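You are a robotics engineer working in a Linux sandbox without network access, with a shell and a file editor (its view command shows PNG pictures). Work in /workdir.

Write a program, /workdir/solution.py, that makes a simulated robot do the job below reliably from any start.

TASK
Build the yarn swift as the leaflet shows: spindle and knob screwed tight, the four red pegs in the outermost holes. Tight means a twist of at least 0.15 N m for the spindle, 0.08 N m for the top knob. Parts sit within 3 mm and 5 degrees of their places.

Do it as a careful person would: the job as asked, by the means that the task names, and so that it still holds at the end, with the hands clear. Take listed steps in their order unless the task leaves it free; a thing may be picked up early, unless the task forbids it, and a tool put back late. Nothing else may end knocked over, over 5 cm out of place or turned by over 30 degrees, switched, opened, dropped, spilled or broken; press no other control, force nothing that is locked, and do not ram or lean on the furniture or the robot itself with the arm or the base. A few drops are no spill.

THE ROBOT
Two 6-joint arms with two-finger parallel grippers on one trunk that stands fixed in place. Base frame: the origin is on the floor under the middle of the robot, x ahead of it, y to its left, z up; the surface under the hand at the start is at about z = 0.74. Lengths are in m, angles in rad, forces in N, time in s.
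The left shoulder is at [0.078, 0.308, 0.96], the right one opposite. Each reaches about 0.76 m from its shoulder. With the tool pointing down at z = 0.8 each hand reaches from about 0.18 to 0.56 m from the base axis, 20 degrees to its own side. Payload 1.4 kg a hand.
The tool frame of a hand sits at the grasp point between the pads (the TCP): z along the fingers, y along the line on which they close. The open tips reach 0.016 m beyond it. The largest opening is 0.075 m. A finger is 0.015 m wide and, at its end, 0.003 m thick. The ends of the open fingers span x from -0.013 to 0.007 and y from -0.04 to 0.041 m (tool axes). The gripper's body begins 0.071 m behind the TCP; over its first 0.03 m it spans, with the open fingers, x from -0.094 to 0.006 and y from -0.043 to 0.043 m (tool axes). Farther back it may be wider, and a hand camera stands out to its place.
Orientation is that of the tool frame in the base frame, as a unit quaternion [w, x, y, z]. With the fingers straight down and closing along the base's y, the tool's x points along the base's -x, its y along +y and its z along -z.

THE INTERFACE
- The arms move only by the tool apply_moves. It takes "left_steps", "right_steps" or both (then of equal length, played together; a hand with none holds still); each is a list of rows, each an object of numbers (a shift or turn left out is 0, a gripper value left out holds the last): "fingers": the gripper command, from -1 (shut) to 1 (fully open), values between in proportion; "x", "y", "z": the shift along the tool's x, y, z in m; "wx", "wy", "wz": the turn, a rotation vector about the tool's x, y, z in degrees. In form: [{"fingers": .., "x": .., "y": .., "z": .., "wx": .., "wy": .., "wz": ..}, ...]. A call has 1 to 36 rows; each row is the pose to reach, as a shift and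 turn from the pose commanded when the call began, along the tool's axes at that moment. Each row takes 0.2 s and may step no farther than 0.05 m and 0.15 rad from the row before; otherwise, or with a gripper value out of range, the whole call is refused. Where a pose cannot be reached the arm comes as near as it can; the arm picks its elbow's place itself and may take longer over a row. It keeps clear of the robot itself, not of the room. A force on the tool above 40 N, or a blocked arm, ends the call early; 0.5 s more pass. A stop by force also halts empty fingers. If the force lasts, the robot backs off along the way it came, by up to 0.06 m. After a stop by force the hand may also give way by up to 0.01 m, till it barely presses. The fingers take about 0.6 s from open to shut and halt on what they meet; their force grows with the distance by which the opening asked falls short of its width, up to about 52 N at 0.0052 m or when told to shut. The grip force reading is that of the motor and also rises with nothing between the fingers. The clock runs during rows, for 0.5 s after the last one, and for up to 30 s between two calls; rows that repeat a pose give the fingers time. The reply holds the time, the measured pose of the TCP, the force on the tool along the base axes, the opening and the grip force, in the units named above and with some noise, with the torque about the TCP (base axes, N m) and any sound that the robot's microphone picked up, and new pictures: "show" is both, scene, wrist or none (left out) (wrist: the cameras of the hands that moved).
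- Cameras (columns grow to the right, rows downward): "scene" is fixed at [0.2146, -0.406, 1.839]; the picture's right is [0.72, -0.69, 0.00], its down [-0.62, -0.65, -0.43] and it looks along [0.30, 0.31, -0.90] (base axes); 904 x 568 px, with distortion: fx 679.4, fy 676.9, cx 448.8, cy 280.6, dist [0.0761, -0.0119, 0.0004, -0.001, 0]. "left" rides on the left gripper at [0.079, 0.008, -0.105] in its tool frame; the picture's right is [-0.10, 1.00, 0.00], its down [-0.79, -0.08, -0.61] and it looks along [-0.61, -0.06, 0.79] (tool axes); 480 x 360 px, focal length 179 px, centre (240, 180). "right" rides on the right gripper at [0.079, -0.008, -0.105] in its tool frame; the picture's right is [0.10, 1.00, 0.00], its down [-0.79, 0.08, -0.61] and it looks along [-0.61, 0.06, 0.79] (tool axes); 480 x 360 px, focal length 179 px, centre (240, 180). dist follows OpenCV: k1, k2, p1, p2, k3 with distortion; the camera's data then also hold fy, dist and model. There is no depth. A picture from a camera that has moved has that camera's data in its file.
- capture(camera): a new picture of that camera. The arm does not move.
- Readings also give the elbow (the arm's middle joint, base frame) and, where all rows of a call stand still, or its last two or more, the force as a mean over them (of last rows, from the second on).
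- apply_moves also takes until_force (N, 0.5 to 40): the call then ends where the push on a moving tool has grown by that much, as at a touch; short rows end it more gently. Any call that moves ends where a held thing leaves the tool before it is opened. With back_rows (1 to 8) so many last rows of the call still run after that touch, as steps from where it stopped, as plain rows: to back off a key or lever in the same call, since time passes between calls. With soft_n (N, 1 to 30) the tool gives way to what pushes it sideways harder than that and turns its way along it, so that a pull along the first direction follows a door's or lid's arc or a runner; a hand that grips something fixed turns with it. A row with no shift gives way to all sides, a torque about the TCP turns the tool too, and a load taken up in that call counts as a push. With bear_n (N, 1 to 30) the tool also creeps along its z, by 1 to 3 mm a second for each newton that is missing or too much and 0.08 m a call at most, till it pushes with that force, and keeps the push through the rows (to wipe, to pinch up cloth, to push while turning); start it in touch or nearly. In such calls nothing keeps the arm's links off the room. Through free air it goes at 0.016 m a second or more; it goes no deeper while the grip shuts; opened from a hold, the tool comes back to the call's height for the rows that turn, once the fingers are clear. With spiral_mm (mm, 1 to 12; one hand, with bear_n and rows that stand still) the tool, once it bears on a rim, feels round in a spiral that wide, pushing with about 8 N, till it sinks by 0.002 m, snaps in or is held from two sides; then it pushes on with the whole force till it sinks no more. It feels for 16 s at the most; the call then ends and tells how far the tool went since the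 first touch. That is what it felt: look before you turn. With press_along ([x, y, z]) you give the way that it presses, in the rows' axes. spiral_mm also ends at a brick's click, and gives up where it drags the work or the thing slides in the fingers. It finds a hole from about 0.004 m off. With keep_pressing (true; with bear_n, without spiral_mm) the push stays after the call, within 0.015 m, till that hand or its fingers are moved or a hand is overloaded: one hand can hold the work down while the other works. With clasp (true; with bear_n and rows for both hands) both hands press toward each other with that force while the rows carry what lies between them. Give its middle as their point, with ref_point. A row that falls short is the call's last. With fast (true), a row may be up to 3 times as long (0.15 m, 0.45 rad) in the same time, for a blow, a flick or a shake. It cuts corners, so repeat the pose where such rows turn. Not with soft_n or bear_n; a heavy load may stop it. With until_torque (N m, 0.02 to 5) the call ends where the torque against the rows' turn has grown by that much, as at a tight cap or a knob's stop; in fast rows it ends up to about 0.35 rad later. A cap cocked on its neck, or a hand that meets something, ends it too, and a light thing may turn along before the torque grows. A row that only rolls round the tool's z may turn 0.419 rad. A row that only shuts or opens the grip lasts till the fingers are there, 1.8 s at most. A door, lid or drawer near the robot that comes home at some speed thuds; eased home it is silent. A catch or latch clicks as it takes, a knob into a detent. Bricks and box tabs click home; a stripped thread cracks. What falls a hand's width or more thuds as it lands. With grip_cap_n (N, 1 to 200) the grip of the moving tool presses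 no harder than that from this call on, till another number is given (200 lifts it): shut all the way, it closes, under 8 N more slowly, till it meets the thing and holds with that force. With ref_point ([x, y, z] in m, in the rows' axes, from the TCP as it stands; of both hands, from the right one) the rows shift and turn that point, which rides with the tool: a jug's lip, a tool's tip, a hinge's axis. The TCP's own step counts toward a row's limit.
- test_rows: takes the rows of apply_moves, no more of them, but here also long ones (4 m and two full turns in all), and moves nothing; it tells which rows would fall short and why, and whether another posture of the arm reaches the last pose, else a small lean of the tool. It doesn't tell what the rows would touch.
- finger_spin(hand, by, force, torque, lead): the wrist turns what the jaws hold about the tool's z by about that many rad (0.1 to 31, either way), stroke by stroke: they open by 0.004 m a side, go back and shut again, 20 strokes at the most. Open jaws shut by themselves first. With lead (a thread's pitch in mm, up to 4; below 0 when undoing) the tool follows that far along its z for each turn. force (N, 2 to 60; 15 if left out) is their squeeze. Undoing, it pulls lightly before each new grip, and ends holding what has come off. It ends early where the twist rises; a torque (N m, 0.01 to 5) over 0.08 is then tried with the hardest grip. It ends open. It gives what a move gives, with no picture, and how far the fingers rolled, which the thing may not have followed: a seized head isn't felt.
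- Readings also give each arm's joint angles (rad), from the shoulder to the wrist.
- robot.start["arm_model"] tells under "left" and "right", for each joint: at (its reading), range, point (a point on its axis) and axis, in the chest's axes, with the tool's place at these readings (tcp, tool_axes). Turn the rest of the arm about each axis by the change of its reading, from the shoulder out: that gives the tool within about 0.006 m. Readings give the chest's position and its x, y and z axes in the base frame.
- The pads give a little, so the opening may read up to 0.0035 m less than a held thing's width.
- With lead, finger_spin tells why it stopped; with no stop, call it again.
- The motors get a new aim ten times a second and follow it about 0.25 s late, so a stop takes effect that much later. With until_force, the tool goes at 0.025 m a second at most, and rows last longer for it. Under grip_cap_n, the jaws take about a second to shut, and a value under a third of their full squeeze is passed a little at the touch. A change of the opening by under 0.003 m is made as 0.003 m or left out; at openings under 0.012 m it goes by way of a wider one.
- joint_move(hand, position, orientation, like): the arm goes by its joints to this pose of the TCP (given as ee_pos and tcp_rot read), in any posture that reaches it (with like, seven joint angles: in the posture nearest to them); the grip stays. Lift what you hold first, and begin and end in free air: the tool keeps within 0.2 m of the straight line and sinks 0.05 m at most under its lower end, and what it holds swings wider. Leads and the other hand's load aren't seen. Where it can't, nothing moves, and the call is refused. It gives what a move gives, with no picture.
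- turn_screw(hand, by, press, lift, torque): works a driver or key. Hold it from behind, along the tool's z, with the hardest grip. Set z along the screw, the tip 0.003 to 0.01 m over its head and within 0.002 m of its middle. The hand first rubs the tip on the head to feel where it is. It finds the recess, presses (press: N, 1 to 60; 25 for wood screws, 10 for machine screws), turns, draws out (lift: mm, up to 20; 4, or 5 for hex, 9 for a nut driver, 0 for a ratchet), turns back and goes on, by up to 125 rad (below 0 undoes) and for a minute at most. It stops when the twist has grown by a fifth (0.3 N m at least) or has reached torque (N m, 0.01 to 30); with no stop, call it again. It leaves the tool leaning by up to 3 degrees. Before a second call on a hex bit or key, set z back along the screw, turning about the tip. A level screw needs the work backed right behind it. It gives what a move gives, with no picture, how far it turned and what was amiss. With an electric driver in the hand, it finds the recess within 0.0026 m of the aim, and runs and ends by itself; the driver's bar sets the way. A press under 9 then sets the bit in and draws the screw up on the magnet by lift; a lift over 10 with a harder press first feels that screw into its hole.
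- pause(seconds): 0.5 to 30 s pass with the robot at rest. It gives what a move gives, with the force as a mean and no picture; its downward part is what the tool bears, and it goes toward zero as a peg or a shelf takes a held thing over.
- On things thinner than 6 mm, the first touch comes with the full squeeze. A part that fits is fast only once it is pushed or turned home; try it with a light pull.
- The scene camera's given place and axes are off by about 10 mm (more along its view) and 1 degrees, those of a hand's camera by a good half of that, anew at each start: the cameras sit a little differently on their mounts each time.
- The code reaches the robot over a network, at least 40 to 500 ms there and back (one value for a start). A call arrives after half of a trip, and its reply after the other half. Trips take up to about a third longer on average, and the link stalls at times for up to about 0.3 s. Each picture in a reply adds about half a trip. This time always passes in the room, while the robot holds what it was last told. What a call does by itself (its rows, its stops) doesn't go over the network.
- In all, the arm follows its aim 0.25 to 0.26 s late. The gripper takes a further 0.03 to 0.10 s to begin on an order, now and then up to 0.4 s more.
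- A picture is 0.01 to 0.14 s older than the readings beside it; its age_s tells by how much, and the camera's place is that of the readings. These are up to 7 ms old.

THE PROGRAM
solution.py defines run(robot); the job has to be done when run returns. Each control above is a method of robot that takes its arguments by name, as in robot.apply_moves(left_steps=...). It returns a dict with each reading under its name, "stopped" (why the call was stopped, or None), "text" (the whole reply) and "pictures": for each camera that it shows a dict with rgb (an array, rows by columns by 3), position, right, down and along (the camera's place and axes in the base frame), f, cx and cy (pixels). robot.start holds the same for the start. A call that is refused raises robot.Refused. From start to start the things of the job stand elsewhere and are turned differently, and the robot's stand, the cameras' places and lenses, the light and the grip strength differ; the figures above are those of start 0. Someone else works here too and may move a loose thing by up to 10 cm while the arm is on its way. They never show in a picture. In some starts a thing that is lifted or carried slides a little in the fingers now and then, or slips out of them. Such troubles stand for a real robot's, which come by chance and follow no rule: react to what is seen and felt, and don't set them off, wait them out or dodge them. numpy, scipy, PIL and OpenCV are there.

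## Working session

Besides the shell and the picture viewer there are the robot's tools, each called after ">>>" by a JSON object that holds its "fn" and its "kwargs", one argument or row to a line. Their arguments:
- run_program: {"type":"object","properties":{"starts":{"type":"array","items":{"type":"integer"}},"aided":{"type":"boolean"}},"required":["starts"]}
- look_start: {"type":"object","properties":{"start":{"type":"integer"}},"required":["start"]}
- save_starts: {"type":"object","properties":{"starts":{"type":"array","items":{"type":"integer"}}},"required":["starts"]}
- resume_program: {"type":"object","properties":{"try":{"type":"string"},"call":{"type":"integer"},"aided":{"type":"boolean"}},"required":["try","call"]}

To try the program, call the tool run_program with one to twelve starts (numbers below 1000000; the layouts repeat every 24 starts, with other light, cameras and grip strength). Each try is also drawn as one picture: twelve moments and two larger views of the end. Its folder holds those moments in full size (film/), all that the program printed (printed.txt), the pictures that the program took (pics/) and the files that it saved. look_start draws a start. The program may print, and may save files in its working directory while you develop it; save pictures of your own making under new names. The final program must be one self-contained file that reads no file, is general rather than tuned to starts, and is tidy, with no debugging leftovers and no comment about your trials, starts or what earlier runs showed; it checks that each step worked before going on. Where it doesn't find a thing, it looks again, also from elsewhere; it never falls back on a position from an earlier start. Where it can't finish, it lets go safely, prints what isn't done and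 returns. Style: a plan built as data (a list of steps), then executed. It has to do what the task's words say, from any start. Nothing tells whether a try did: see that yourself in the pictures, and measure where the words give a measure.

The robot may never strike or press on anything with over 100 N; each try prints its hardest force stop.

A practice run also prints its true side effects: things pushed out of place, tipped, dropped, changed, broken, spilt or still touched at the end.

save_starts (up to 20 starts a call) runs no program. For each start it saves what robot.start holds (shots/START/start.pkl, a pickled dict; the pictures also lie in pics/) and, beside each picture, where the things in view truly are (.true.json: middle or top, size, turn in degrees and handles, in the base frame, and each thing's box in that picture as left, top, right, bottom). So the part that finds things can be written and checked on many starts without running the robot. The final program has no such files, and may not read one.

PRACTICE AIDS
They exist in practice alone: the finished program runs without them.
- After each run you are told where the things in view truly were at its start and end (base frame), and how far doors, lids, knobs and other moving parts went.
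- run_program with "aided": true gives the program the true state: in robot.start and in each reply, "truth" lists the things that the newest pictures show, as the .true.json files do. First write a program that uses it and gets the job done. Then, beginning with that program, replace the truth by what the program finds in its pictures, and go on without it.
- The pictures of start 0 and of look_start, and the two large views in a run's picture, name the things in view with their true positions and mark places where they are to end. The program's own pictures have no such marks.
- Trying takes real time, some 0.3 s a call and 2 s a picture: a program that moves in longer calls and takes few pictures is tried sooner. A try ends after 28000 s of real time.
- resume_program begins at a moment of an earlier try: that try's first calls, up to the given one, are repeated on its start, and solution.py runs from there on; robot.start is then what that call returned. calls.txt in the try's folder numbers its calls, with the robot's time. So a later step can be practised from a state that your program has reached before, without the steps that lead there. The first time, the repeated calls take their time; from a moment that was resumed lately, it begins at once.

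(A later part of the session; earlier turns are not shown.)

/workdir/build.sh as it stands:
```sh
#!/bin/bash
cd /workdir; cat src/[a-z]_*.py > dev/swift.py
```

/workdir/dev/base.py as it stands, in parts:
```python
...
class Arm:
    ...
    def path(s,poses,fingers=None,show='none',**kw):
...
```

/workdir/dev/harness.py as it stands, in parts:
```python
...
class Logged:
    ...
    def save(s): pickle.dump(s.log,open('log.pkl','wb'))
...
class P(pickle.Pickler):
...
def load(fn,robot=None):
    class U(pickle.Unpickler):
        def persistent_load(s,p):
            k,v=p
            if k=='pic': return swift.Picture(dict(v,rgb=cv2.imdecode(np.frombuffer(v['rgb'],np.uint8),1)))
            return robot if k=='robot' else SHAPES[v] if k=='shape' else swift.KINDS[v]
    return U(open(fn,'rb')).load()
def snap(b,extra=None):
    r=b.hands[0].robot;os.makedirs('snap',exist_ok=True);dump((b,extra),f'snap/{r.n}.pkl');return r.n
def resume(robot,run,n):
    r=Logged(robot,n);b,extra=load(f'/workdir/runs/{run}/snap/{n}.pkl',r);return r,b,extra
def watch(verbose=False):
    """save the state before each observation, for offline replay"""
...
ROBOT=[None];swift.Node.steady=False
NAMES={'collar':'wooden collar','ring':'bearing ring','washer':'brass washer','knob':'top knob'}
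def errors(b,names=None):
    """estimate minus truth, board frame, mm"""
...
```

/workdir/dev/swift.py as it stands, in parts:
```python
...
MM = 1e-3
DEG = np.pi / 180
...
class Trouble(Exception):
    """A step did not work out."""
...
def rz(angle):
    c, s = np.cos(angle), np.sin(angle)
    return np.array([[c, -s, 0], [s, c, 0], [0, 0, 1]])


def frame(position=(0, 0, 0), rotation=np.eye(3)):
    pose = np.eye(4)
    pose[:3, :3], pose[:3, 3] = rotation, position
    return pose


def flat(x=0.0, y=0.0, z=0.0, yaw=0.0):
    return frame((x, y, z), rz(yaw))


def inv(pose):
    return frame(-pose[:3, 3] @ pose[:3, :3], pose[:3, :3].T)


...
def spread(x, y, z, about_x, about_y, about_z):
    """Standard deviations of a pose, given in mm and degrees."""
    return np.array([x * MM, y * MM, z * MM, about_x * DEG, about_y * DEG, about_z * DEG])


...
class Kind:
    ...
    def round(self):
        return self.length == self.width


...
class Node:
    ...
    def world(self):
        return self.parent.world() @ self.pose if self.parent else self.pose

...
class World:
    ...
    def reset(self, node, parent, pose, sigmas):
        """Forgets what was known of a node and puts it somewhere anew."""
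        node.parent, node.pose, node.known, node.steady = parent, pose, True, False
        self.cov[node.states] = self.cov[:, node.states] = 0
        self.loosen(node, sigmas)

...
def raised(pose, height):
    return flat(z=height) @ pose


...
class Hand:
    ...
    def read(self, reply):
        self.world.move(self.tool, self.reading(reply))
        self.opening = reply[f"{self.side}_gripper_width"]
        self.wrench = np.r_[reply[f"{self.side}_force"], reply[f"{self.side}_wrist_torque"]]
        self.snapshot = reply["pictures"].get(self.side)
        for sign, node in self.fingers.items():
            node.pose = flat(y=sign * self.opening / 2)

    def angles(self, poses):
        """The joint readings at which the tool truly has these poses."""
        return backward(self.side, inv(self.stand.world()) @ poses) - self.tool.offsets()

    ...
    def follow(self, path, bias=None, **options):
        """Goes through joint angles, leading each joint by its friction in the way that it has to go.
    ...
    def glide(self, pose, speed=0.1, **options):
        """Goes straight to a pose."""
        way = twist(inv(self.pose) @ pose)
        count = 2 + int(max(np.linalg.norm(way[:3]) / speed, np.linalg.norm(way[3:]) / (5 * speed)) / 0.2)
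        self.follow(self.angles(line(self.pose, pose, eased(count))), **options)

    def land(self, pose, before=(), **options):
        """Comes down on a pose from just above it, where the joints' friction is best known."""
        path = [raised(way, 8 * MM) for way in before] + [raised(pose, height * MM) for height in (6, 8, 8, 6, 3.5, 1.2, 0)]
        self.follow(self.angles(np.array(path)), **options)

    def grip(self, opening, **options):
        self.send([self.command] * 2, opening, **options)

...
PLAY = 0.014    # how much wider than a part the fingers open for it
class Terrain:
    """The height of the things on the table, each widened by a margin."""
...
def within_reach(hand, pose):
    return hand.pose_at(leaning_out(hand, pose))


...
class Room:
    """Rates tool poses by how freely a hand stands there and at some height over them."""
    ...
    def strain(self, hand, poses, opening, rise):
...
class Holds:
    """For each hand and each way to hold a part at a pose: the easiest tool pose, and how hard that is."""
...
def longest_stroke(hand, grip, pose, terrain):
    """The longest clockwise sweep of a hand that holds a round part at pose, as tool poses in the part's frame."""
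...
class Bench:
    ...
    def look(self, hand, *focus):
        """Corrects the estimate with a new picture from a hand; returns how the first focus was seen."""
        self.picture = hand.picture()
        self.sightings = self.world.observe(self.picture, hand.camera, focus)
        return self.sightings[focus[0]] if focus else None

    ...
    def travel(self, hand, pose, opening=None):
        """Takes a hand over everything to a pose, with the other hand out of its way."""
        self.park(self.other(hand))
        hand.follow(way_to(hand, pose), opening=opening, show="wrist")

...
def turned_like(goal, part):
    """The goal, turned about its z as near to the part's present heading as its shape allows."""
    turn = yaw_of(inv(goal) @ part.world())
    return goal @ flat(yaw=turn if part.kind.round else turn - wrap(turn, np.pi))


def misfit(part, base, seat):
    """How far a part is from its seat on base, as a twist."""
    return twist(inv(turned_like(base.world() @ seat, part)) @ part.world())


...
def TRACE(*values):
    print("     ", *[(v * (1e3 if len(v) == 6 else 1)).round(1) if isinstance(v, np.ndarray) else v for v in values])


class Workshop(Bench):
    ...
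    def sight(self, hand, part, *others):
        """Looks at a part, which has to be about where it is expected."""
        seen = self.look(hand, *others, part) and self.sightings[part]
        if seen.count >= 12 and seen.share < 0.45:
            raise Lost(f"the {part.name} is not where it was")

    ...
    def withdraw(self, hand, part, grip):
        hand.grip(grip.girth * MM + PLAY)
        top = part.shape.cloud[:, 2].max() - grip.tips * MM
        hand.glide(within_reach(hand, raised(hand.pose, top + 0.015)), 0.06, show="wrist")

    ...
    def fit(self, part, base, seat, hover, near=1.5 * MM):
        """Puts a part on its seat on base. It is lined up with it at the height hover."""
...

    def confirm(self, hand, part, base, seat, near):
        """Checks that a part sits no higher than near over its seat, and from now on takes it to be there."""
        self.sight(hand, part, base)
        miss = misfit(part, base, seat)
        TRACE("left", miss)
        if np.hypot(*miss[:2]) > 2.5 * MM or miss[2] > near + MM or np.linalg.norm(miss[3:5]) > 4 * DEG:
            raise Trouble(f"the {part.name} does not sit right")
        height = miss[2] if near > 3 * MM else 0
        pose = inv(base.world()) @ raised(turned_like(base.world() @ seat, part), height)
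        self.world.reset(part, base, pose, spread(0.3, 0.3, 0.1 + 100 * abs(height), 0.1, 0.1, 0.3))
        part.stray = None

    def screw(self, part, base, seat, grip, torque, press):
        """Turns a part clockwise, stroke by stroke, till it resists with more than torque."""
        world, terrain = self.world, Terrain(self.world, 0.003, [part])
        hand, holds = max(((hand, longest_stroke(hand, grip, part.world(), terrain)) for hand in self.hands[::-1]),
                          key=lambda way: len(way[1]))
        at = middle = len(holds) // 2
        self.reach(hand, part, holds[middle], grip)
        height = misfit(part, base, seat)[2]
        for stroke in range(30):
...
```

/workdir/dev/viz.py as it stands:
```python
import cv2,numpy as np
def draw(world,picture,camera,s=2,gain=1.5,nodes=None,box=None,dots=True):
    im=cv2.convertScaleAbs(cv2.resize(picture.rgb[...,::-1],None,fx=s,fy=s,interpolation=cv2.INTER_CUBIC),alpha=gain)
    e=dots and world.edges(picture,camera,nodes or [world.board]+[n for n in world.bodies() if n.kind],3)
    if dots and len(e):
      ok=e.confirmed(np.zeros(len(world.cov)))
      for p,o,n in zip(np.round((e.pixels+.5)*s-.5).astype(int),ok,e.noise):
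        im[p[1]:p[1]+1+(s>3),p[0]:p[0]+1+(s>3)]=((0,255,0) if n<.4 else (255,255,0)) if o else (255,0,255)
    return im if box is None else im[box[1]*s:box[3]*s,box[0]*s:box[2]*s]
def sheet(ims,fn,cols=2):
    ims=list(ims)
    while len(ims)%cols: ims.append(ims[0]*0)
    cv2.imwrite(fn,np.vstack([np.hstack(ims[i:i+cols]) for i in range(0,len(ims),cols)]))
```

View /workdir/tmp/w.png

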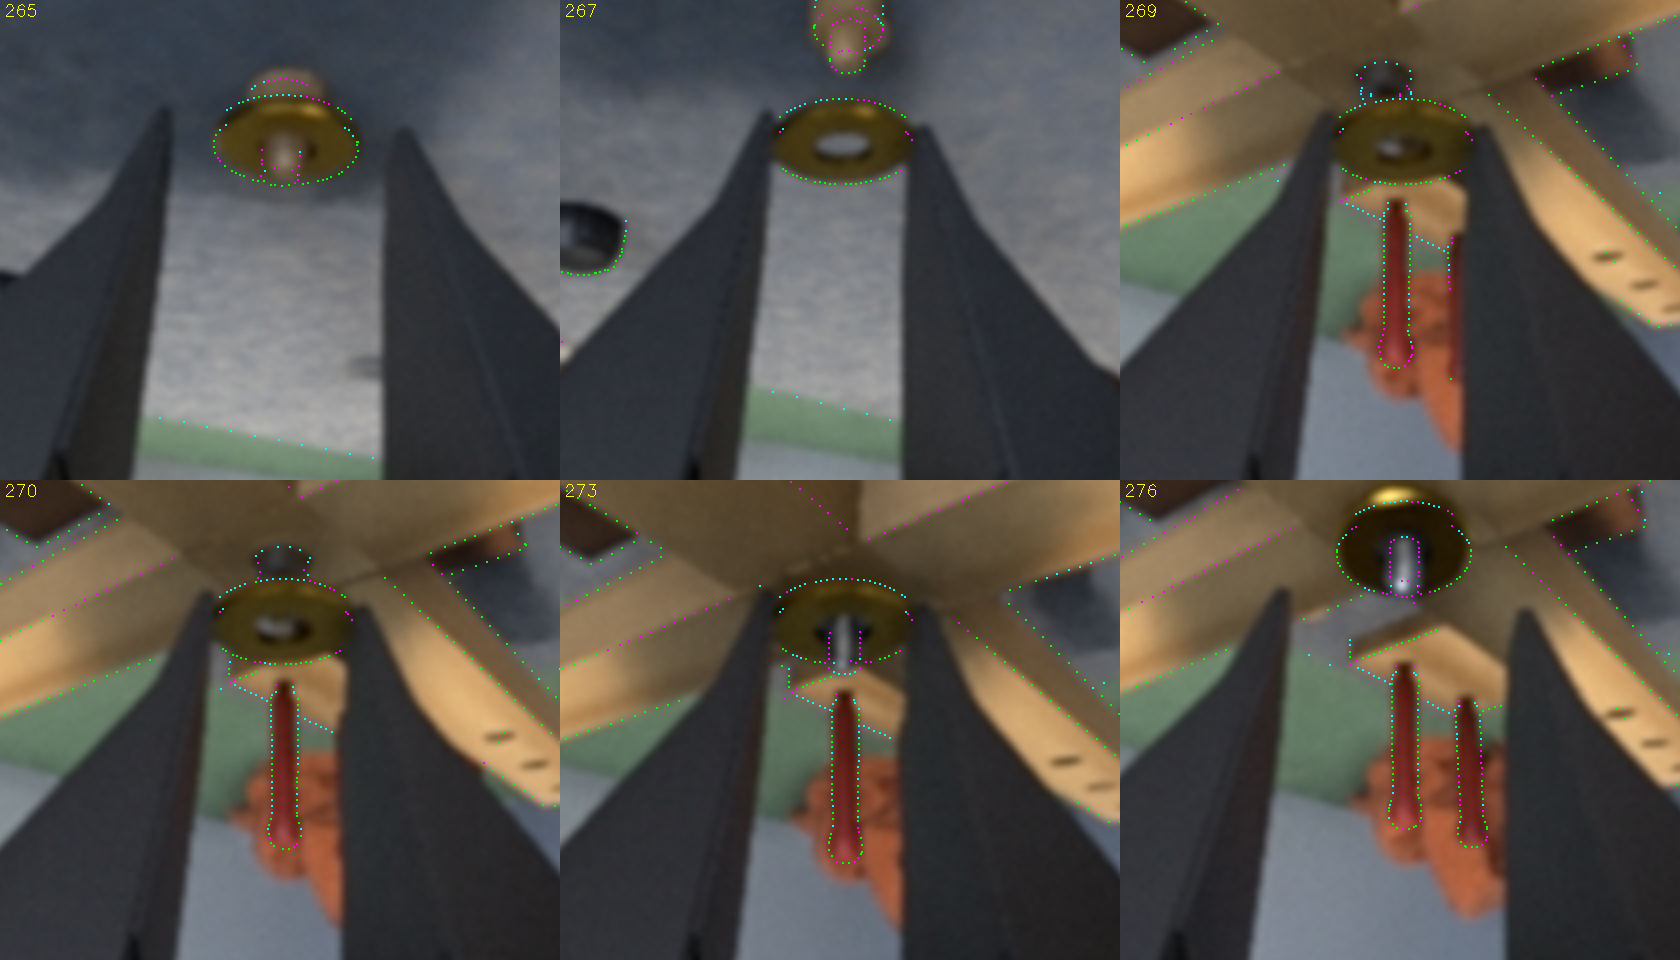

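```bash
cd /workdir && python - <<'E'
import pickle,json,numpy as np
L=pickle.load(open('runs/035_start9/log.pkl','rb'))
for n,name,kw,r in L:
    tr=r.get('truth')
    if tr:
        tr=tr['things'] if isinstance(tr,dict) else tr
        print(n,[(t['name'],t['centre'],t.get('size'),t.get('tilt')) for t in tr if t['name'] in('brass washer','upper arm','lower arm','spindle','bearing ring','wooden collar')])
d=json.load(open('shots/9/pics/000_scene.true.json')) if 0 else None
import glob
f=glob.glob('shots/9/**/*scene*true.json',recursive=True);print(f)
d=json.load(open(f[0]))
for t in (d['things'] if isinstance(d,dict) else d): print(t)
E
```

```text
262 [('wooden collar', [0.427, 0.106, 0.788], [0.044, 0.044, 0.04], 0), ('lower arm', [0.428, 0.106, 0.825], [0.42, 0.028, 0.018], 0), ('upper arm', [0.427, 0.106, 0.825], [0.42, 0.028, 0.018], 0), ('brass washer', [0.305, -0.27, 0.758], [0.027, 0.027, 0.003], 0), ('spindle', [0.427, 0.106, 0.808], [0.02, 0.02, 0.08], 0)]
263 [('wooden collar', [0.427, 0.106, 0.788], [0.044, 0.044, 0.04], 0), ('lower arm', [0.428, 0.106, 0.825], [0.42, 0.028, 0.018], 0), ('upper arm', [0.427, 0.106, 0.825], [0.42, 0.028, 0.018], 0), ('brass washer', [0.305, -0.27, 0.758], [0.027, 0.027, 0.003], 0), ('spindle', [0.427, 0.106, 0.808], [0.02, 0.02, 0.08], 0)]
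264 [('wooden collar', [0.427, 0.106, 0.788], [0.044, 0.044, 0.04], 0), ('lower arm', [0.428, 0.106, 0.825], [0.42, 0.028, 0.018], 0), ('upper arm', [0.427, 0.106, 0.825], [0.42, 0.028, 0.018], 0), ('brass washer', [0.305, -0.27, 0.758], [0.027, 0.027, 0.003], 0), ('spindle', [0.427, 0.106, 0.808], [0.02, 0.02, 0.08], 0)]
265 [('wooden collar', [0.427, 0.106, 0.788], [0.044, 0.044, 0.04], 0), ('lower arm', [0.428, 0.106, 0.825], [0.42, 0.028, 0.018], 0), ('upper arm', [0.427, 0.106, 0.825], [0.42, 0.028, 0.018], 0), ('brass washer', [0.305, -0.27, 0.758], [0.027, 0.027, 0.003], 0), ('spindle', [0.427, 0.106, 0.808], [0.02, 0.02, 0.08], 0)]
266 [('wooden collar', [0.427, 0.106, 0.788], [0.044, 0.044, 0.04], 0), ('lower arm', [0.428, 0.106, 0.825], [0.42, 0.028, 0.018], 0), ('upper arm', [0.427, 0.106, 0.825], [0.42, 0.028, 0.018], 0), ('brass washer', [0.306, -0.271, 0.759], [0.027, 0.027, 0.003], 4), ('spindle', [0.427, 0.106, 0.808], [0.02, 0.02, 0.08], 0)]
267 [('wooden collar', [0.427, 0.106, 0.788], [0.044, 0.044, 0.04], 0), ('lower arm', [0.428, 0.106, 0.825], [0.42, 0.028, 0.018], 0), ('upper arm', [0.427, 0.106, 0.825], [0.42, 0.028, 0.018], 0), ('brass washer', [0.304, -0.271, 0.784], [0.027, 0.027, 0.003], 4), ('spindle', [0.427, 0.106, 0.808], [0.02, 0.02, 0.08], 0)]
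268 [('wooden collar', [0.427, 0.106, 0.788], [0.044, 0.044, 0.04], 0), ('lower arm', [0.428, 0.106, 0.825], [0.42, 0.028, 0.018], 0), ('upper arm', [0.427, 0.106, 0.825], [0.42, 0.028, 0.018], 0), ('brass washer', [0.428, 0.104, 0.867], [0.027, 0.027, 0.003], 4), ('spindle', [0.427, 0.106, 0.808], [0.02, 0.02, 0.08], 0)]
269 [('wooden collar', [0.427, 0.106, 0.788], [0.044, 0.044, 0.04], 0), ('lower arm', [0.428, 0.106, 0.825], [0.42, 0.028, 0.018], 0), ('upper arm', [0.427, 0.106, 0.825], [0.42, 0.028, 0.018], 0), ('brass washer', [0.423, 0.106, 0.851], [0.027, 0.027, 0.003], 3), ('spindle', [0.427, 0.106, 0.808], [0.02, 0.02, 0.08], 0)]
270 [('wooden collar', [0.427, 0.106, 0.788], [0.044, 0.044, 0.04], 0), ('lower arm', [0.428, 0.106, 0.825], [0.42, 0.028, 0.018], 0), ('upper arm', [0.427, 0.106, 0.825], [0.42, 0.028, 0.018], 0), ('brass washer', [0.425, 0.103, 0.85], [0.027, 0.027, 0.003], 3), ('spindle', [0.427, 0.106, 0.808], [0.02, 0.02, 0.08], 0)]
271 [('wooden collar', [0.427, 0.106, 0.788], [0.044, 0.044, 0.04], 0), ('lower arm', [0.428, 0.106, 0.825], [0.42, 0.028, 0.018], 0), ('upper arm', [0.427, 0.106, 0.825], [0.42, 0.028, 0.018], 0), ('brass washer', [0.427, 0.105, 0.844], [0.027, 0.027, 0.003], 4), ('spindle', [0.427, 0.106, 0.808], [0.02, 0.02, 0.08], 0)]
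272 [('wooden collar', [0.427, 0.106, 0.788], [0.044, 0.044, 0.04], 0), ('lower arm', [0.428, 0.106, 0.825], [0.42, 0.028, 0.018], 0), ('upper arm', [0.427, 0.106, 0.825], [0.42, 0.028, 0.018], 0), ('brass washer', [0.426, 0.105, 0.84], [0.027, 0.027, 0.003], 4), ('spindle', [0.427, 0.106, 0.808], [0.02, 0.02, 0.08], 0)]
273 [('wooden collar', [0.427, 0.106, 0.788], [0.044, 0.044, 0.04], 0), ('bearing ring', [0.428, 0.105, 0.812], [0.034, 0.034, 0.008], 0), ('lower arm', [0.428, 0.106, 0.825], [0.42, 0.028, 0.018], 0), ('upper arm', [0.427, 0.106, 0.825], [0.42, 0.028, 0.018], 0), ('brass washer', [0.426, 0.105, 0.84], [0.027, 0.027, 0.003], 4), ('spindle', [0.427, 0.106, 0.808], [0.02, 0.02, 0.08], 0)]
274 [('wooden collar', [0.427, 0.106, 0.788], [0.044, 0.044, 0.04], 0), ('bearing ring', [0.428, 0.105, 0.812], [0.034, 0.034, 0.008], 0), ('lower arm', [0.428, 0.106, 0.825], [0.42, 0.028, 0.018], 0), ('upper arm', [0.427, 0.106, 0.825], [0.42, 0.028, 0.018], 0), ('brass washer', [0.427, 0.105, 0.84], [0.027, 0.027, 0.003], 4), ('spindle', [0.427, 0.106, 0.808], [0.02, 0.02, 0.08], 0)]
275 [('wooden collar', [0.427, 0.106, 0.788], [0.044, 0.044, 0.04], 0), ('bearing ring', [0.428, 0.105, 0.812], [0.034, 0.034, 0.008], 0), ('lower arm', [0.428, 0.106, 0.825], [0.42, 0.028, 0.018], 0), ('upper arm', [0.427, 0.106, 0.825], [0.42, 0.028, 0.018], 0), ('brass washer', [0.427, 0.105, 0.839], [0.027, 0.027, 0.003], 13), ('spindle', [0.427, 0.106, 0.808], [0.02, 0.02, 0.08], 0)]
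276 [('wooden collar', [0.427, 0.106, 0.788], [0.044, 0.044, 0.04], 0), ('lower arm', [0.428, 0.106, 0.825], [0.42, 0.028, 0.018], 0), ('upper arm', [0.427, 0.106, 0.825], [0.42, 0.028, 0.018], 0), ('brass washer', [0.427, 0.105, 0.839], [0.027, 0.027, 0.003], 13), ('spindle', [0.427, 0.106, 0.808], [0.02, 0.02, 0.08], 0)]
['shots/9/pics/000_scene.true.json']
{'name': 'studded foot', 'centre': [0.485, 0.0, 0.763], 'size': [0.24, 0.04, 0.031], 'yaw': -90.0, 'tilt': 0, 'foot_top_z': [0.748, 0.779], 'box': [393, 255, 452, 316]}
{'name': 'cross foot', 'centre': [0.475, -0.335, 0.758], 'size': [0.24, 0.04, 0.02], 'yaw': 0.0, 'tilt': 0, 'foot_top_z': [0.748, 0.768], 'box': [487, 332, 566, 409]}
{'name': 'wooden collar', 'centre': [0.576, -0.112, 0.768], 'size': [0.044, 0.044, 0.04], 'yaw': 89.0, 'tilt': 0, 'foot_top_z': [0.748, 0.788], 'box': [490, 278, 495, 293]}
{'name': 'bearing ring', 'centre': [0.472, -0.403, 0.744], 'size': [0.034, 0.034, 0.008], 'yaw': 140.0, 'tilt': 0, 'foot_top_z': [0.74, 0.748], 'box': [540, 383, 556, 398]}
{'name': 'lower arm', 'centre': [0.278, 0.0, 0.757], 'size': [0.42, 0.028, 0.018], 'yaw': -90.0, 'tilt': 0, 'foot_top_z': [0.748, 0.766], 'box': [310, 283, 435, 396]}
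{'name': 'upper arm', 'centre': [0.338, 0.0, 0.757], 'size': [0.42, 0.028, 0.018], 'yaw': -90.0, 'tilt': 0, 'foot_top_z': [0.748, 0.766], 'box': [328, 270, 453, 379]}
{'name': 'brass washer', 'centre': [0.305, -0.27, 0.758], 'size': [0.027, 0.027, 0.003], 'yaw': -90.0, 'tilt': 0, 'foot_top_z': [0.757, 0.76], 'box': [452, 393, 463, 403]}
{'name': 'skein peg', 'centre': [0.56, 0.325, 0.796], 'size': [0.014, 0.014, 0.096], 'yaw': -90.0, 'tilt': 0, 'foot_top_z': [0.748, 0.844], 'box': [361, 183, 369, 207]}
{'name': 'skein peg', 'centre': [0.49, 0.325, 0.796], 'size': [0.014, 0.014, 0.096], 'yaw': -90.0, 'tilt': 0, 'foot_top_z': [0.748, 0.844], 'box': [341, 196, 350, 221]}
{'name': 'skein peg', 'centre': [0.56, 0.27, 0.796], 'size': [0.014, 0.014, 0.096], 'yaw': -90.0, 'tilt': 0, 'foot_top_z': [0.748, 0.844], 'box': [375, 193, 382, 217]}
{'name': 'skein peg', 'centre': [0.49, 0.27, 0.796], 'size': [0.014, 0.014, 0.096], 'yaw': -90.0, 'tilt': 0, 'foot_top_z': [0.748, 0.844], 'box': [355, 208, 364, 231]}
{'name': 'spindle', 'centre': [0.56, 0.19, 0.788], 'size': [0.02, 0.02, 0.08], 'yaw': -90.0, 'tilt': 0, 'foot_top_z': [0.748, 0.828], 'box': [397, 214, 404, 235]}
{'name': 'top knob', 'centre': [0.45, -0.255, 0.757], 'size': [0.03, 0.03, 0.019], 'yaw': -90.0, 'tilt': 0, 'foot_top_z': [0.748, 0.767], 'box': [489, 349, 501, 362]}
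{'name': 'tea towel', 'centre': [0.402, 0.501, 0.76], 'corners': [[0.481, 0.608, 0.742], [0.291, 0.536, 0.744], [0.348, 0.399, 0.752], [0.508, 0.473, 0.767]], 'top_z': 0.797, 'own_corners': [[0.445, 0.488, 0.741], [0.481, 0.608, 0.742], [0.404, 0.588, 0.742], [0.287, 0.444, 0.741]], 'lies_open': 0.24, 'box': [243, 173, 318, 241]}
{'name': 'work board', 'centre': [0.43, 0.0, 0.752], 'size': [0.74, 0.36, 0.025], 'yaw': -90.0, 'tilt': 0, 'foot_top_z': [0.74, 0.765], 'box': [267, 191, 574, 446]}
```

```bash
cd /workdir && cat > solution.py <<'E'
import sys,time; sys.path.insert(0,'/workdir/dev')
from swift import *
from harness import *
def tr(name): 
    t=ROBOT[0].seen[name][0];return t['centre'],t['yaw'],t['tilt']
def run(robot):
    robot,b,_=resume(robot,'035_start9',276);ROBOT[0]=robot;W=b.world;watch(False);P=b.parts;base=P['studded foot'];arms=[P['lower arm'],P['upper arm']]
    t0=time.time();hand=b.hands[0];part=P['washer'];seat=flat(z=.086);grip=part.kind.grip
    try:
        H=Holds([hand],part.kind,base.world()@seat,Room(W,[part]),.03)
        k=H.strain[0].argmin();put=H.poses[0,k];print(k,H.strain[0].round(2))
        def sweep():
            hand.land(put)
            hand.follow(hand.angles(np.array([put@flat(y=.011*np.sin(a)) for a in np.linspace(0,4*np.pi,33)[1:]])),0)
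            b.withdraw(hand,part,grip)
        def check():
            W.reset(part,base,seat@flat(z=.0015),spread(.5,.5,2.5,4,4,0));part.stray=None
            seen=b.look(hand,base,part) and b.sightings[part]
            print('   check',(misfit(part,base,seat)*1e3).round(1),seen.count,round(seen.share,2),tr('brass washer'),tr('spindle'))
        check();sweep();check()
        for trial in range(6):
            d=rz(trial*1.05+.3)[0]*.002
            W.reset(part,base,seat,spread(.3,.3,.1,.1,.1,0))
            hand.land(put);hand.grip(0)
            hand.glide(raised(put,.008),.03);hand.glide(frame(d)@raised(put,.005),.03);hand.grip(.041)
            b.withdraw(hand,part,grip)
            print(trial,tr('brass washer'));check();sweep();check()
    except Trouble as e: print(e)
    finally: robot.save();print(robot.n);snap(b)
E
./build.sh
```

```text
(no output)
```

>>> {"fn": "resume_program", "kwargs": {
  "try": "035_start9",
  "call": 276,
  "aided": true
}}

```text
start 9: the program ran to its end; ended at 816 s after 71 calls; force stops 0; side effects: none; picture: runs/036_start9/film.png
truly, at the start (base frame, m): studded foot middle [0.485, 0.0, 0.763], turned -90.0 degrees; cross foot middle [0.475, -0.335, 0.758], turned 0.0 degrees; wooden collar middle [0.576, -0.112, 0.768], turned 89.0 degrees; bearing ring middle [0.472, -0.403, 0.744], turned 140.0 degrees; lower arm middle [0.278, 0.0, 0.757], turned -90.0 degrees; upper arm middle [0.338, 0.0, 0.757], turned -90.0 degrees; brass washer middle [0.305, -0.27, 0.758], turned -90.0 degrees; skein peg middle [0.56, 0.325, 0.796], turned -90.0 degrees; skein peg middle [0.49, 0.325, 0.796], turned -90.0 degrees; skein peg middle [0.56, 0.27, 0.796], turned -90.0 degrees; skein peg middle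 [0.49, 0.27, 0.796], turned -90.0 degrees; spindle middle [0.56, 0.19, 0.788], turned -90.0 degrees; top knob middle [0.45, -0.255, 0.757], turned -90.0 degrees; tea towel middle [0.402, 0.501, 0.76], its own corners [[0.445, 0.488, 0.741], [0.481, 0.608, 0.742], [0.404, 0.588, 0.742], [0.287, 0.444, 0.741]], 24% lying open; work board middle [0.43, 0.0, 0.752], turned -90.0 degrees
truly, at the end (base frame, m): studded foot middle [0.427, 0.106, 0.764], turned -94.0 degrees; cross foot middle [0.427, 0.106, 0.758], turned -3.0 degrees; wooden collar middle [0.428, 0.107, 0.788], turned 104.0 degrees; lower arm middle [0.428, 0.106, 0.825], turned -94.0 degrees; upper arm middle [0.428, 0.107, 0.825], turned 177.0 degrees; brass washer middle [0.427, 0.106, 0.836], turned -89.0 degrees; skein peg middle [0.56, 0.325, 0.796], turned -90.0 degrees; skein peg middle [0.49, 0.325, 0.796], turned -90.0 degrees; skein peg middle [0.56, 0.27, 0.796], turned -90.0 degrees; skein peg middle [0.49, 0.27, 0.796], turned -90.0 degrees; spindle middle [0.427, 0.106, 0.808], turned -150.0 degrees; top knob middle [0.45, -0.255, 0.757], turned -90.0 degrees; work board middle [0.43, 0.0, 0.752], turned -90.0 degrees; tea towel middle [0.402, 0.501, 0.76], its own corners [[0.445, 0.488, 0.741], [0.481, 0.608, 0.742], [0.404, 0.588, 0.742], [0.287, 0.444, 0.741]], 24% lying open
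5 [ inf  inf  inf  inf 1.27 0.88 0.91 1.05 1.24]
   check [ 0.7 -0.3 -0.1 81.4 59.5 -2.4] 59 0.86 ([0.427, 0.105, 0.836], -87.0, 0) ([0.427, 0.106, 0.808], -150.0, 0)
   check [ 1.1  0.4  0.1 30.4 64.  -1. ] 56 0.96 ([0.427, 0.106, 0.836], -89.0, 0) ([0.427, 0.106, 0.808], -150.0, 0)
0 ([0.427, 0.107, 0.839], -89.0, 14)
   check [  0.6   0.5   4.4  77.4 248.8  -9.7] 54 0.72 ([0.427, 0.107, 0.839], -89.0, 14) ([0.427, 0.106, 0.808], -150.0, 0)
   check [ 0.8 -0.7 -0.1 65.3 50.6 -1.7] 57 0.89 ([0.427, 0.105, 0.836], -89.0, 0) ([0.427, 0.106, 0.808], -150.0, 0)
1 ([0.427, 0.105, 0.836], -88.0, 0)
   check [ 0.7 -0.8 -0.1 75.5 56.  -2.1] 55 0.87 ([0.427, 0.105, 0.836], -88.0, 0) ([0.427, 0.106, 0.808], -150.0, 0)
   check [ 0.5 -0.3  0.1 53.2 53.8 -1.4] 56 0.91 ([0.428, 0.106, 0.836], -89.0, 0) ([0.427, 0.106, 0.808], -150.0, 0)
2 ([0.427, 0.106, 0.836], -89.0, 0)
   check [ 0.8 -0.3  0.  69.1 63.1 -2.2] 57 0.84 ([0.427, 0.106, 0.836], -89.0, 0) ([0.427, 0.106, 0.808], -150.0, 0)
   check [ 0.5 -1.   0.1 71.9 73.8 -2.7] 58 0.86 ([0.427, 0.106, 0.836], -89.0, 0) ([0.427, 0.106, 0.808], -150.0, 0)
3 ([0.427, 0.105, 0.836], -89.0, 0)
   check [ 0.7 -0.9 -0.3 78.  43.5 -1.7] 55 0.8 ([0.427, 0.105, 0.836], -89.0, 0) ([0.427, 0.106, 0.808], -150.0, 0)
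   check [  0.5  -0.3  -0.8  11.2 -39.4   0.2] 54 0.74 ([0.427, 0.106, 0.836], -89.0, 0) ([0.427, 0.106, 0.808], -150.0, 0)
4 ([0.425, 0.107, 0.839], -90.0, 15)
   check [  1.9   1.    3.4 -90.3 148.7   6.7] 56 0.82 ([0.425, 0.107, 0.839], -90.0, 15) ([0.427, 0.106, 0.808], -150.0, 0)
   check [  1.2  -0.5   3.2 -74.2 158.3   5.9] 57 0.91 ([0.427, 0.106, 0.838], -91.0, 13) ([0.427, 0.106, 0.808], -150.0, 0)
5 ([0.429, 0.108, 0.839], -90.0, 14)
   check [ -0.   -0.3   6.9  56.3 -13.8   0.4] 58 0.31 ([0.429, 0.108, 0.839], -90.0, 14) ([0.427, 0.106, 0.808], -150.0, 0)
   check [ 0.5 -0.2  0.1 72.3 54.3 -2. ] 54 0.91 ([0.427, 0.106, 0.836], -89.0, 0) ([0.427, 0.106, 0.808], -150.0, 0)
347
```

```bash
cd /workdir && python - <<'E'
import re
p='src/g_skills.py';s=open(p).read()
old=s[s.index('    def confirm(self'):s.index('    def screw(self')]
new='''    def seated(self, hand, part, base, seat, near):
        """Checks that a part sits no higher than near over its seat; if so, it is taken to be there from now on."""
        goal = inv(base.world()) @ turned_like(base.world() @ seat, part)
        self.world.reset(part, base, raised(goal, near / 2), spread(0.6, 0.6, 2.5, 3, 3, 2))
        part.stray = np.diag(spread(2, 2, 4, 2, 2, 3) ** 2)
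        self.sight(hand, part, base)
        miss = misfit(part, base, seat)
        TRACE("left", miss, self.sightings[part].count, round(self.sightings[part].share, 2))
        if np.hypot(*miss[:2]) > 2.5 * MM or miss[2] > near + 0.5 * MM or np.linalg.norm(miss[3:5]) > 8 * DEG:
            return False
        height = miss[2] if near > 3 * MM else 0
        self.world.reset(part, base, raised(goal, height), spread(0.3, 0.3, 0.1 + 100 * abs(height), 0.1, 0.1, 1))
        part.stray = None
        return True

    def confirm(self, hand, part, base, seat, near):
        if not self.seated(hand, part, base, seat, near):
            raise Trouble(f"the {part.name} does not sit right")

    def jiggle(self, part, base, seat):
        """Pushes a thin part to and fro with the open fingers till it drops off the shoulder that it hangs on."""
        grip, goal = part.kind.grip, base.world() @ seat
        terrain = Terrain(self.world, 0.003, [base])
        hand, holds = max(((hand, longest_stroke(hand, grip, goal, terrain)) for hand in self.hands[::-1]),
                          key=lambda way: len(way[1]))
        for share in (0.5, 0.15, 0.85) * 2:
            hold = base.world() @ seat @ holds[int(share * len(holds))]
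            self.travel(hand, within_reach(hand, raised(hold, 0.025)), grip.girth * MM + PLAY)
            if self.seated(hand, part, base, seat, 1.5 * MM):
                return
            hand.land(hold)
            sweep = (PLAY / 2 + 4 * MM) * np.sin(np.linspace(0, 4 * np.pi, 33)[1:])
            hand.follow(hand.angles(np.array([hold @ flat(y=y) for y in sweep])), 0)
        raise Trouble(f"the {part.name} does not drop home")

'''
s=s.replace(old,new);open(p,'w').write(s)
E
./build.sh; cat > solution.py <<'E'
import sys,time; sys.path.insert(0,'/workdir/dev')
from swift import *
from harness import *
def tr(name): 
    t=ROBOT[0].seen[name][0];return t['centre'],t['yaw'],t['tilt']
def run(robot):
    robot,b,_=resume(robot,'036_start9',347);ROBOT[0]=robot;W=b.world;watch(True);P=b.parts;base=P['studded foot'];arms=[P['lower arm'],P['upper arm']]
    t0=time.time()
    def done(k): print('==',k,snap(b),round(time.time()-t0),tr(NAMES.get(k,k)),tr('studded foot'),errors(b,[k,'studded foot']))
    try:
        b.jiggle(P['washer'],base,flat(z=.086));done('washer')
        b.fit(P['knob'],base,flat(z=.089),.015,7.5*MM);done('knob')
    except Trouble as e: print(e)
    finally: robot.save();print(robot.n);snap(b)
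E
```

```text
(no output)
```

>>> {"fn": "resume_program", "kwargs": {
  "try": "036_start9",
  "call": 347,
  "aided": true
}}

```text
start 9: the program ran to its end; ended at 862 s after 16 calls; force stops 0; side effects: none; picture: runs/037_start9/film.png
truly, at the start (base frame, m): studded foot middle [0.485, 0.0, 0.763], turned -90.0 degrees; cross foot middle [0.475, -0.335, 0.758], turned 0.0 degrees; wooden collar middle [0.576, -0.112, 0.768], turned 89.0 degrees; bearing ring middle [0.472, -0.403, 0.744], turned 140.0 degrees; lower arm middle [0.278, 0.0, 0.757], turned -90.0 degrees; upper arm middle [0.338, 0.0, 0.757], turned -90.0 degrees; brass washer middle [0.305, -0.27, 0.758], turned -90.0 degrees; skein peg middle [0.56, 0.325, 0.796], turned -90.0 degrees; skein peg middle [0.49, 0.325, 0.796], turned -90.0 degrees; skein peg middle [0.56, 0.27, 0.796], turned -90.0 degrees; skein peg middle [0.49, 0.27, 0.796], turned -90.0 degrees; spindle middle [0.56, 0.19, 0.788], turned -90.0 degrees; top knob middle [0.45, -0.255, 0.757], turned -90.0 degrees; tea towel middle [0.402, 0.501, 0.76], its own corners [[0.445, 0.488, 0.741], [0.481, 0.608, 0.742], [0.404, 0.588, 0.742], [0.287, 0.444, 0.741]], 24% lying open; work board middle [0.43, 0.0, 0.752], turned -90.0 degrees
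truly, at the end (base frame, m): studded foot middle [0.427, 0.106, 0.764], turned -94.0 degrees; cross foot middle [0.427, 0.106, 0.758], turned -3.0 degrees; wooden collar middle [0.427, 0.107, 0.788], turned 104.0 degrees; lower arm middle [0.427, 0.106, 0.825], turned -92.0 degrees; upper arm middle [0.427, 0.106, 0.825], turned 177.0 degrees; brass washer middle [0.427, 0.106, 0.836], turned -89.0 degrees; skein peg middle [0.56, 0.325, 0.796], turned -90.0 degrees; skein peg middle [0.49, 0.325, 0.796], turned -90.0 degrees; skein peg middle [0.56, 0.27, 0.796], turned -90.0 degrees; skein peg middle [0.49, 0.27, 0.796], turned -90.0 degrees; spindle middle [0.427, 0.106, 0.808], turned -150.0 degrees; top knob middle [0.427, 0.106, 0.854], turned -56.0 degrees; work board middle [0.43, 0.0, 0.752], turned -90.0 degrees; tea towel middle [0.402, 0.501, 0.76], its own corners [[0.445, 0.488, 0.741], [0.481, 0.608, 0.742], [0.404, 0.588, 0.742], [0.287, 0.444, 0.741]], 24% lying open
   look[349] all 0.76 tool [-0.5  0.2 -0.7 -3.4  4.4 -6.7] studded foot 69 0.46 STRAYED washer 66 0.98
      left [ -0.3   0.5   0.7 -46.    0.3   0. ] 66 0.98
== washer 349 10 ([0.427, 0.107, 0.836], -89.0, 0) ([0.427, 0.106, 0.764], -94.0, 0) studd [-1, 0, -1] washe [-1, -1, -1]
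      carry knob right 1.45 1.45 False
   look[351] all 0.83 tool [-0.5 -1.1 -0.5 -3.2 -2.7  0.6] knob 73 1.00
   look[352] all 0.86 tool [ 0.3 -0.4  0.2 -3.1  2.9  0.8] knob 91 0.97
   look[353] all 0.88 tool [-0.3  0.   0.1 -2.2 -0.7 -1. ] knob 100 0.99
      shut [ 0.8  0.1 -0.1]
   look[355] all 0.87 tool [-0.7  1.3  0.9 -0.1 -4.2 -7. ] knob 65 0.95
   look[356] all 0.61 tool [ 1.1 -0.2  1.   6.8 -1.8 -0.5] studded foot 26 0.77 cross foot 39 1.00 STRAYED knob 65 0.83
   look[357] all 0.70 tool [ 0.  -0.5 -0.2 -0.8 -1.3 -1.5] studded foot 26 0.81 knob 65 0.89
   look[360] all 0.71 tool [-0.  -0.1  0.2  0.6  1.1  0. ] studded foot 29 0.76 knob 65 0.85
      10.0(1.8,0.7) 6.1(1.9,2.1)
   look[363] all 0.65 tool [ 1.5  2.3  1.  -3.2  1.4 -5.1] studded foot 23 0.61 knob 83 0.67
      left [   1.     0.1    6.3   27.4 -164.3    2.3] 83 0.67
the knob does not sit right
363
```

```bash
cd /workdir && python dev/show.py 037 349 356 360 363 -s 2 -c 2 -b 0,0,480,300; python - <<'E'
import pickle
L=pickle.load(open('runs/037_start9/log.pkl','rb'))
for n,name,kw,r in L:
    tr=r.get('truth')
    if tr:
        tr=tr['things'] if isinstance(tr,dict) else tr
        print(n,[(t['name'],t['centre'],t.get('yaw'),t.get('tilt')) for t in tr if t['name'] in('top knob','upper arm','lower arm')])
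E
```

```text
349 {'board': (72, 0.9), 'peg block': (81, 0.98), 'spindle holder': (64, 0.92), 'studded foot': (69, 0.48, 'S'), 'cross foot': (46, 0.76), 'lower arm': (261, 0.77), 'upper arm': (117, 0.22), 'washer': (66, 0.98), 'knob': (27, 0.81), 'spindle': (36, 0.92), 'peg 1': (98, 0.88), 'peg 3': (122, 0.88)}
356 {'board': (61, 0.9), 'cross foot': (40, 1.0, 'S'), 'lower arm': (158, 0.71), 'upper arm': (243, 0.39), 'washer': (72, 0.49), 'knob': (65, 0.82), 'spindle': (37, 0.41), 'peg 3': (46, 0.7)}
360 {'board': (56, 0.96), 'studded foot': (29, 0.76), 'cross foot': (32, 0.84), 'lower arm': (152, 0.72), 'upper arm': (229, 0.55), 'washer': (28, 0.25), 'knob': (65, 0.85), 'peg 3': (59, 0.86), 'peg 4': (30, 0.9)}
363 {'board': (63, 0.94), 'lower arm': (136, 0.72), 'upper arm': (234, 0.42), 'knob': (83, 0.69), 'peg 3': (58, 0.83), 'peg 4': (55, 0.76)}
348 [('lower arm', [0.427, 0.107, 0.825], -91.0, 0), ('upper arm', [0.427, 0.107, 0.825], 178.0, 0), ('top knob', [0.45, -0.255, 0.757], -90.0, 0)]
349 [('lower arm', [0.427, 0.107, 0.825], -91.0, 0), ('upper arm', [0.427, 0.107, 0.825], 178.0, 0), ('top knob', [0.45, -0.255, 0.757], -90.0, 0)]
350 [('lower arm', [0.427, 0.107, 0.825], -91.0, 0), ('upper arm', [0.427, 0.107, 0.825], 178.0, 0), ('top knob', [0.45, -0.255, 0.757], -90.0, 0)]
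351 [('lower arm', [0.427, 0.107, 0.825], -91.0, 0), ('upper arm', [0.427, 0.107, 0.825], 178.0, 0), ('top knob', [0.45, -0.255, 0.757], -90.0, 0)]
352 [('lower arm', [0.427, 0.107, 0.825], -91.0, 0), ('upper arm', [0.427, 0.107, 0.825], 178.0, 0), ('top knob', [0.45, -0.255, 0.757], -90.0, 0)]
353 [('lower arm', [0.427, 0.107, 0.825], -91.0, 0), ('upper arm', [0.427, 0.107, 0.825], 178.0, 0), ('top knob', [0.45, -0.255, 0.757], -90.0, 0)]
354 [('lower arm', [0.427, 0.107, 0.825], -91.0, 0), ('upper arm', [0.427, 0.107, 0.825], 178.0, 0), ('top knob', [0.45, -0.253, 0.758], -91.0, 0)]
355 [('lower arm', [0.427, 0.107, 0.825], -91.0, 0), ('upper arm', [0.427, 0.107, 0.825], 178.0, 0), ('top knob', [0.45, -0.253, 0.782], -91.0, 0)]
356 [('lower arm', [0.427, 0.107, 0.825], -91.0, 0), ('upper arm', [0.427, 0.107, 0.825], 178.0, 0), ('top knob', [0.424, 0.102, 0.873], -56.0, 0)]
357 [('lower arm', [0.427, 0.107, 0.825], -91.0, 0), ('upper arm', [0.427, 0.107, 0.825], 178.0, 0), ('top knob', [0.425, 0.104, 0.861], -55.0, 0)]
358 [('lower arm', [0.428, 0.107, 0.825], -91.0, 0), ('upper arm', [0.427, 0.107, 0.825], 178.0, 0), ('top knob', [0.426, 0.105, 0.858], -56.0, 1)]
359 [('lower arm', [0.427, 0.106, 0.825], -92.0, 0), ('upper arm', [0.427, 0.106, 0.825], 177.0, 0), ('top knob', [0.427, 0.106, 0.854], -56.0, 0)]
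360 [('lower arm', [0.427, 0.106, 0.825], -92.0, 0), ('upper arm', [0.427, 0.106, 0.825], 177.0, 0), ('top knob', [0.427, 0.106, 0.854], -56.0, 0)]
361 [('lower arm', [0.427, 0.106, 0.825], -92.0, 0), ('upper arm', [0.427, 0.106, 0.825], 177.0, 0), ('top knob', [0.427, 0.106, 0.854], -56.0, 0)]
362 [('lower arm', [0.427, 0.106, 0.825], -92.0, 0), ('upper arm', [0.427, 0.106, 0.825], 177.0, 0), ('top knob', [0.427, 0.106, 0.854], -56.0, 0)]
363 [('lower arm', [0.427, 0.106, 0.825], -92.0, 0), ('upper arm', [0.427, 0.106, 0.825], 177.0, 0), ('top knob', [0.427, 0.106, 0.854], -56.0, 0)]
```

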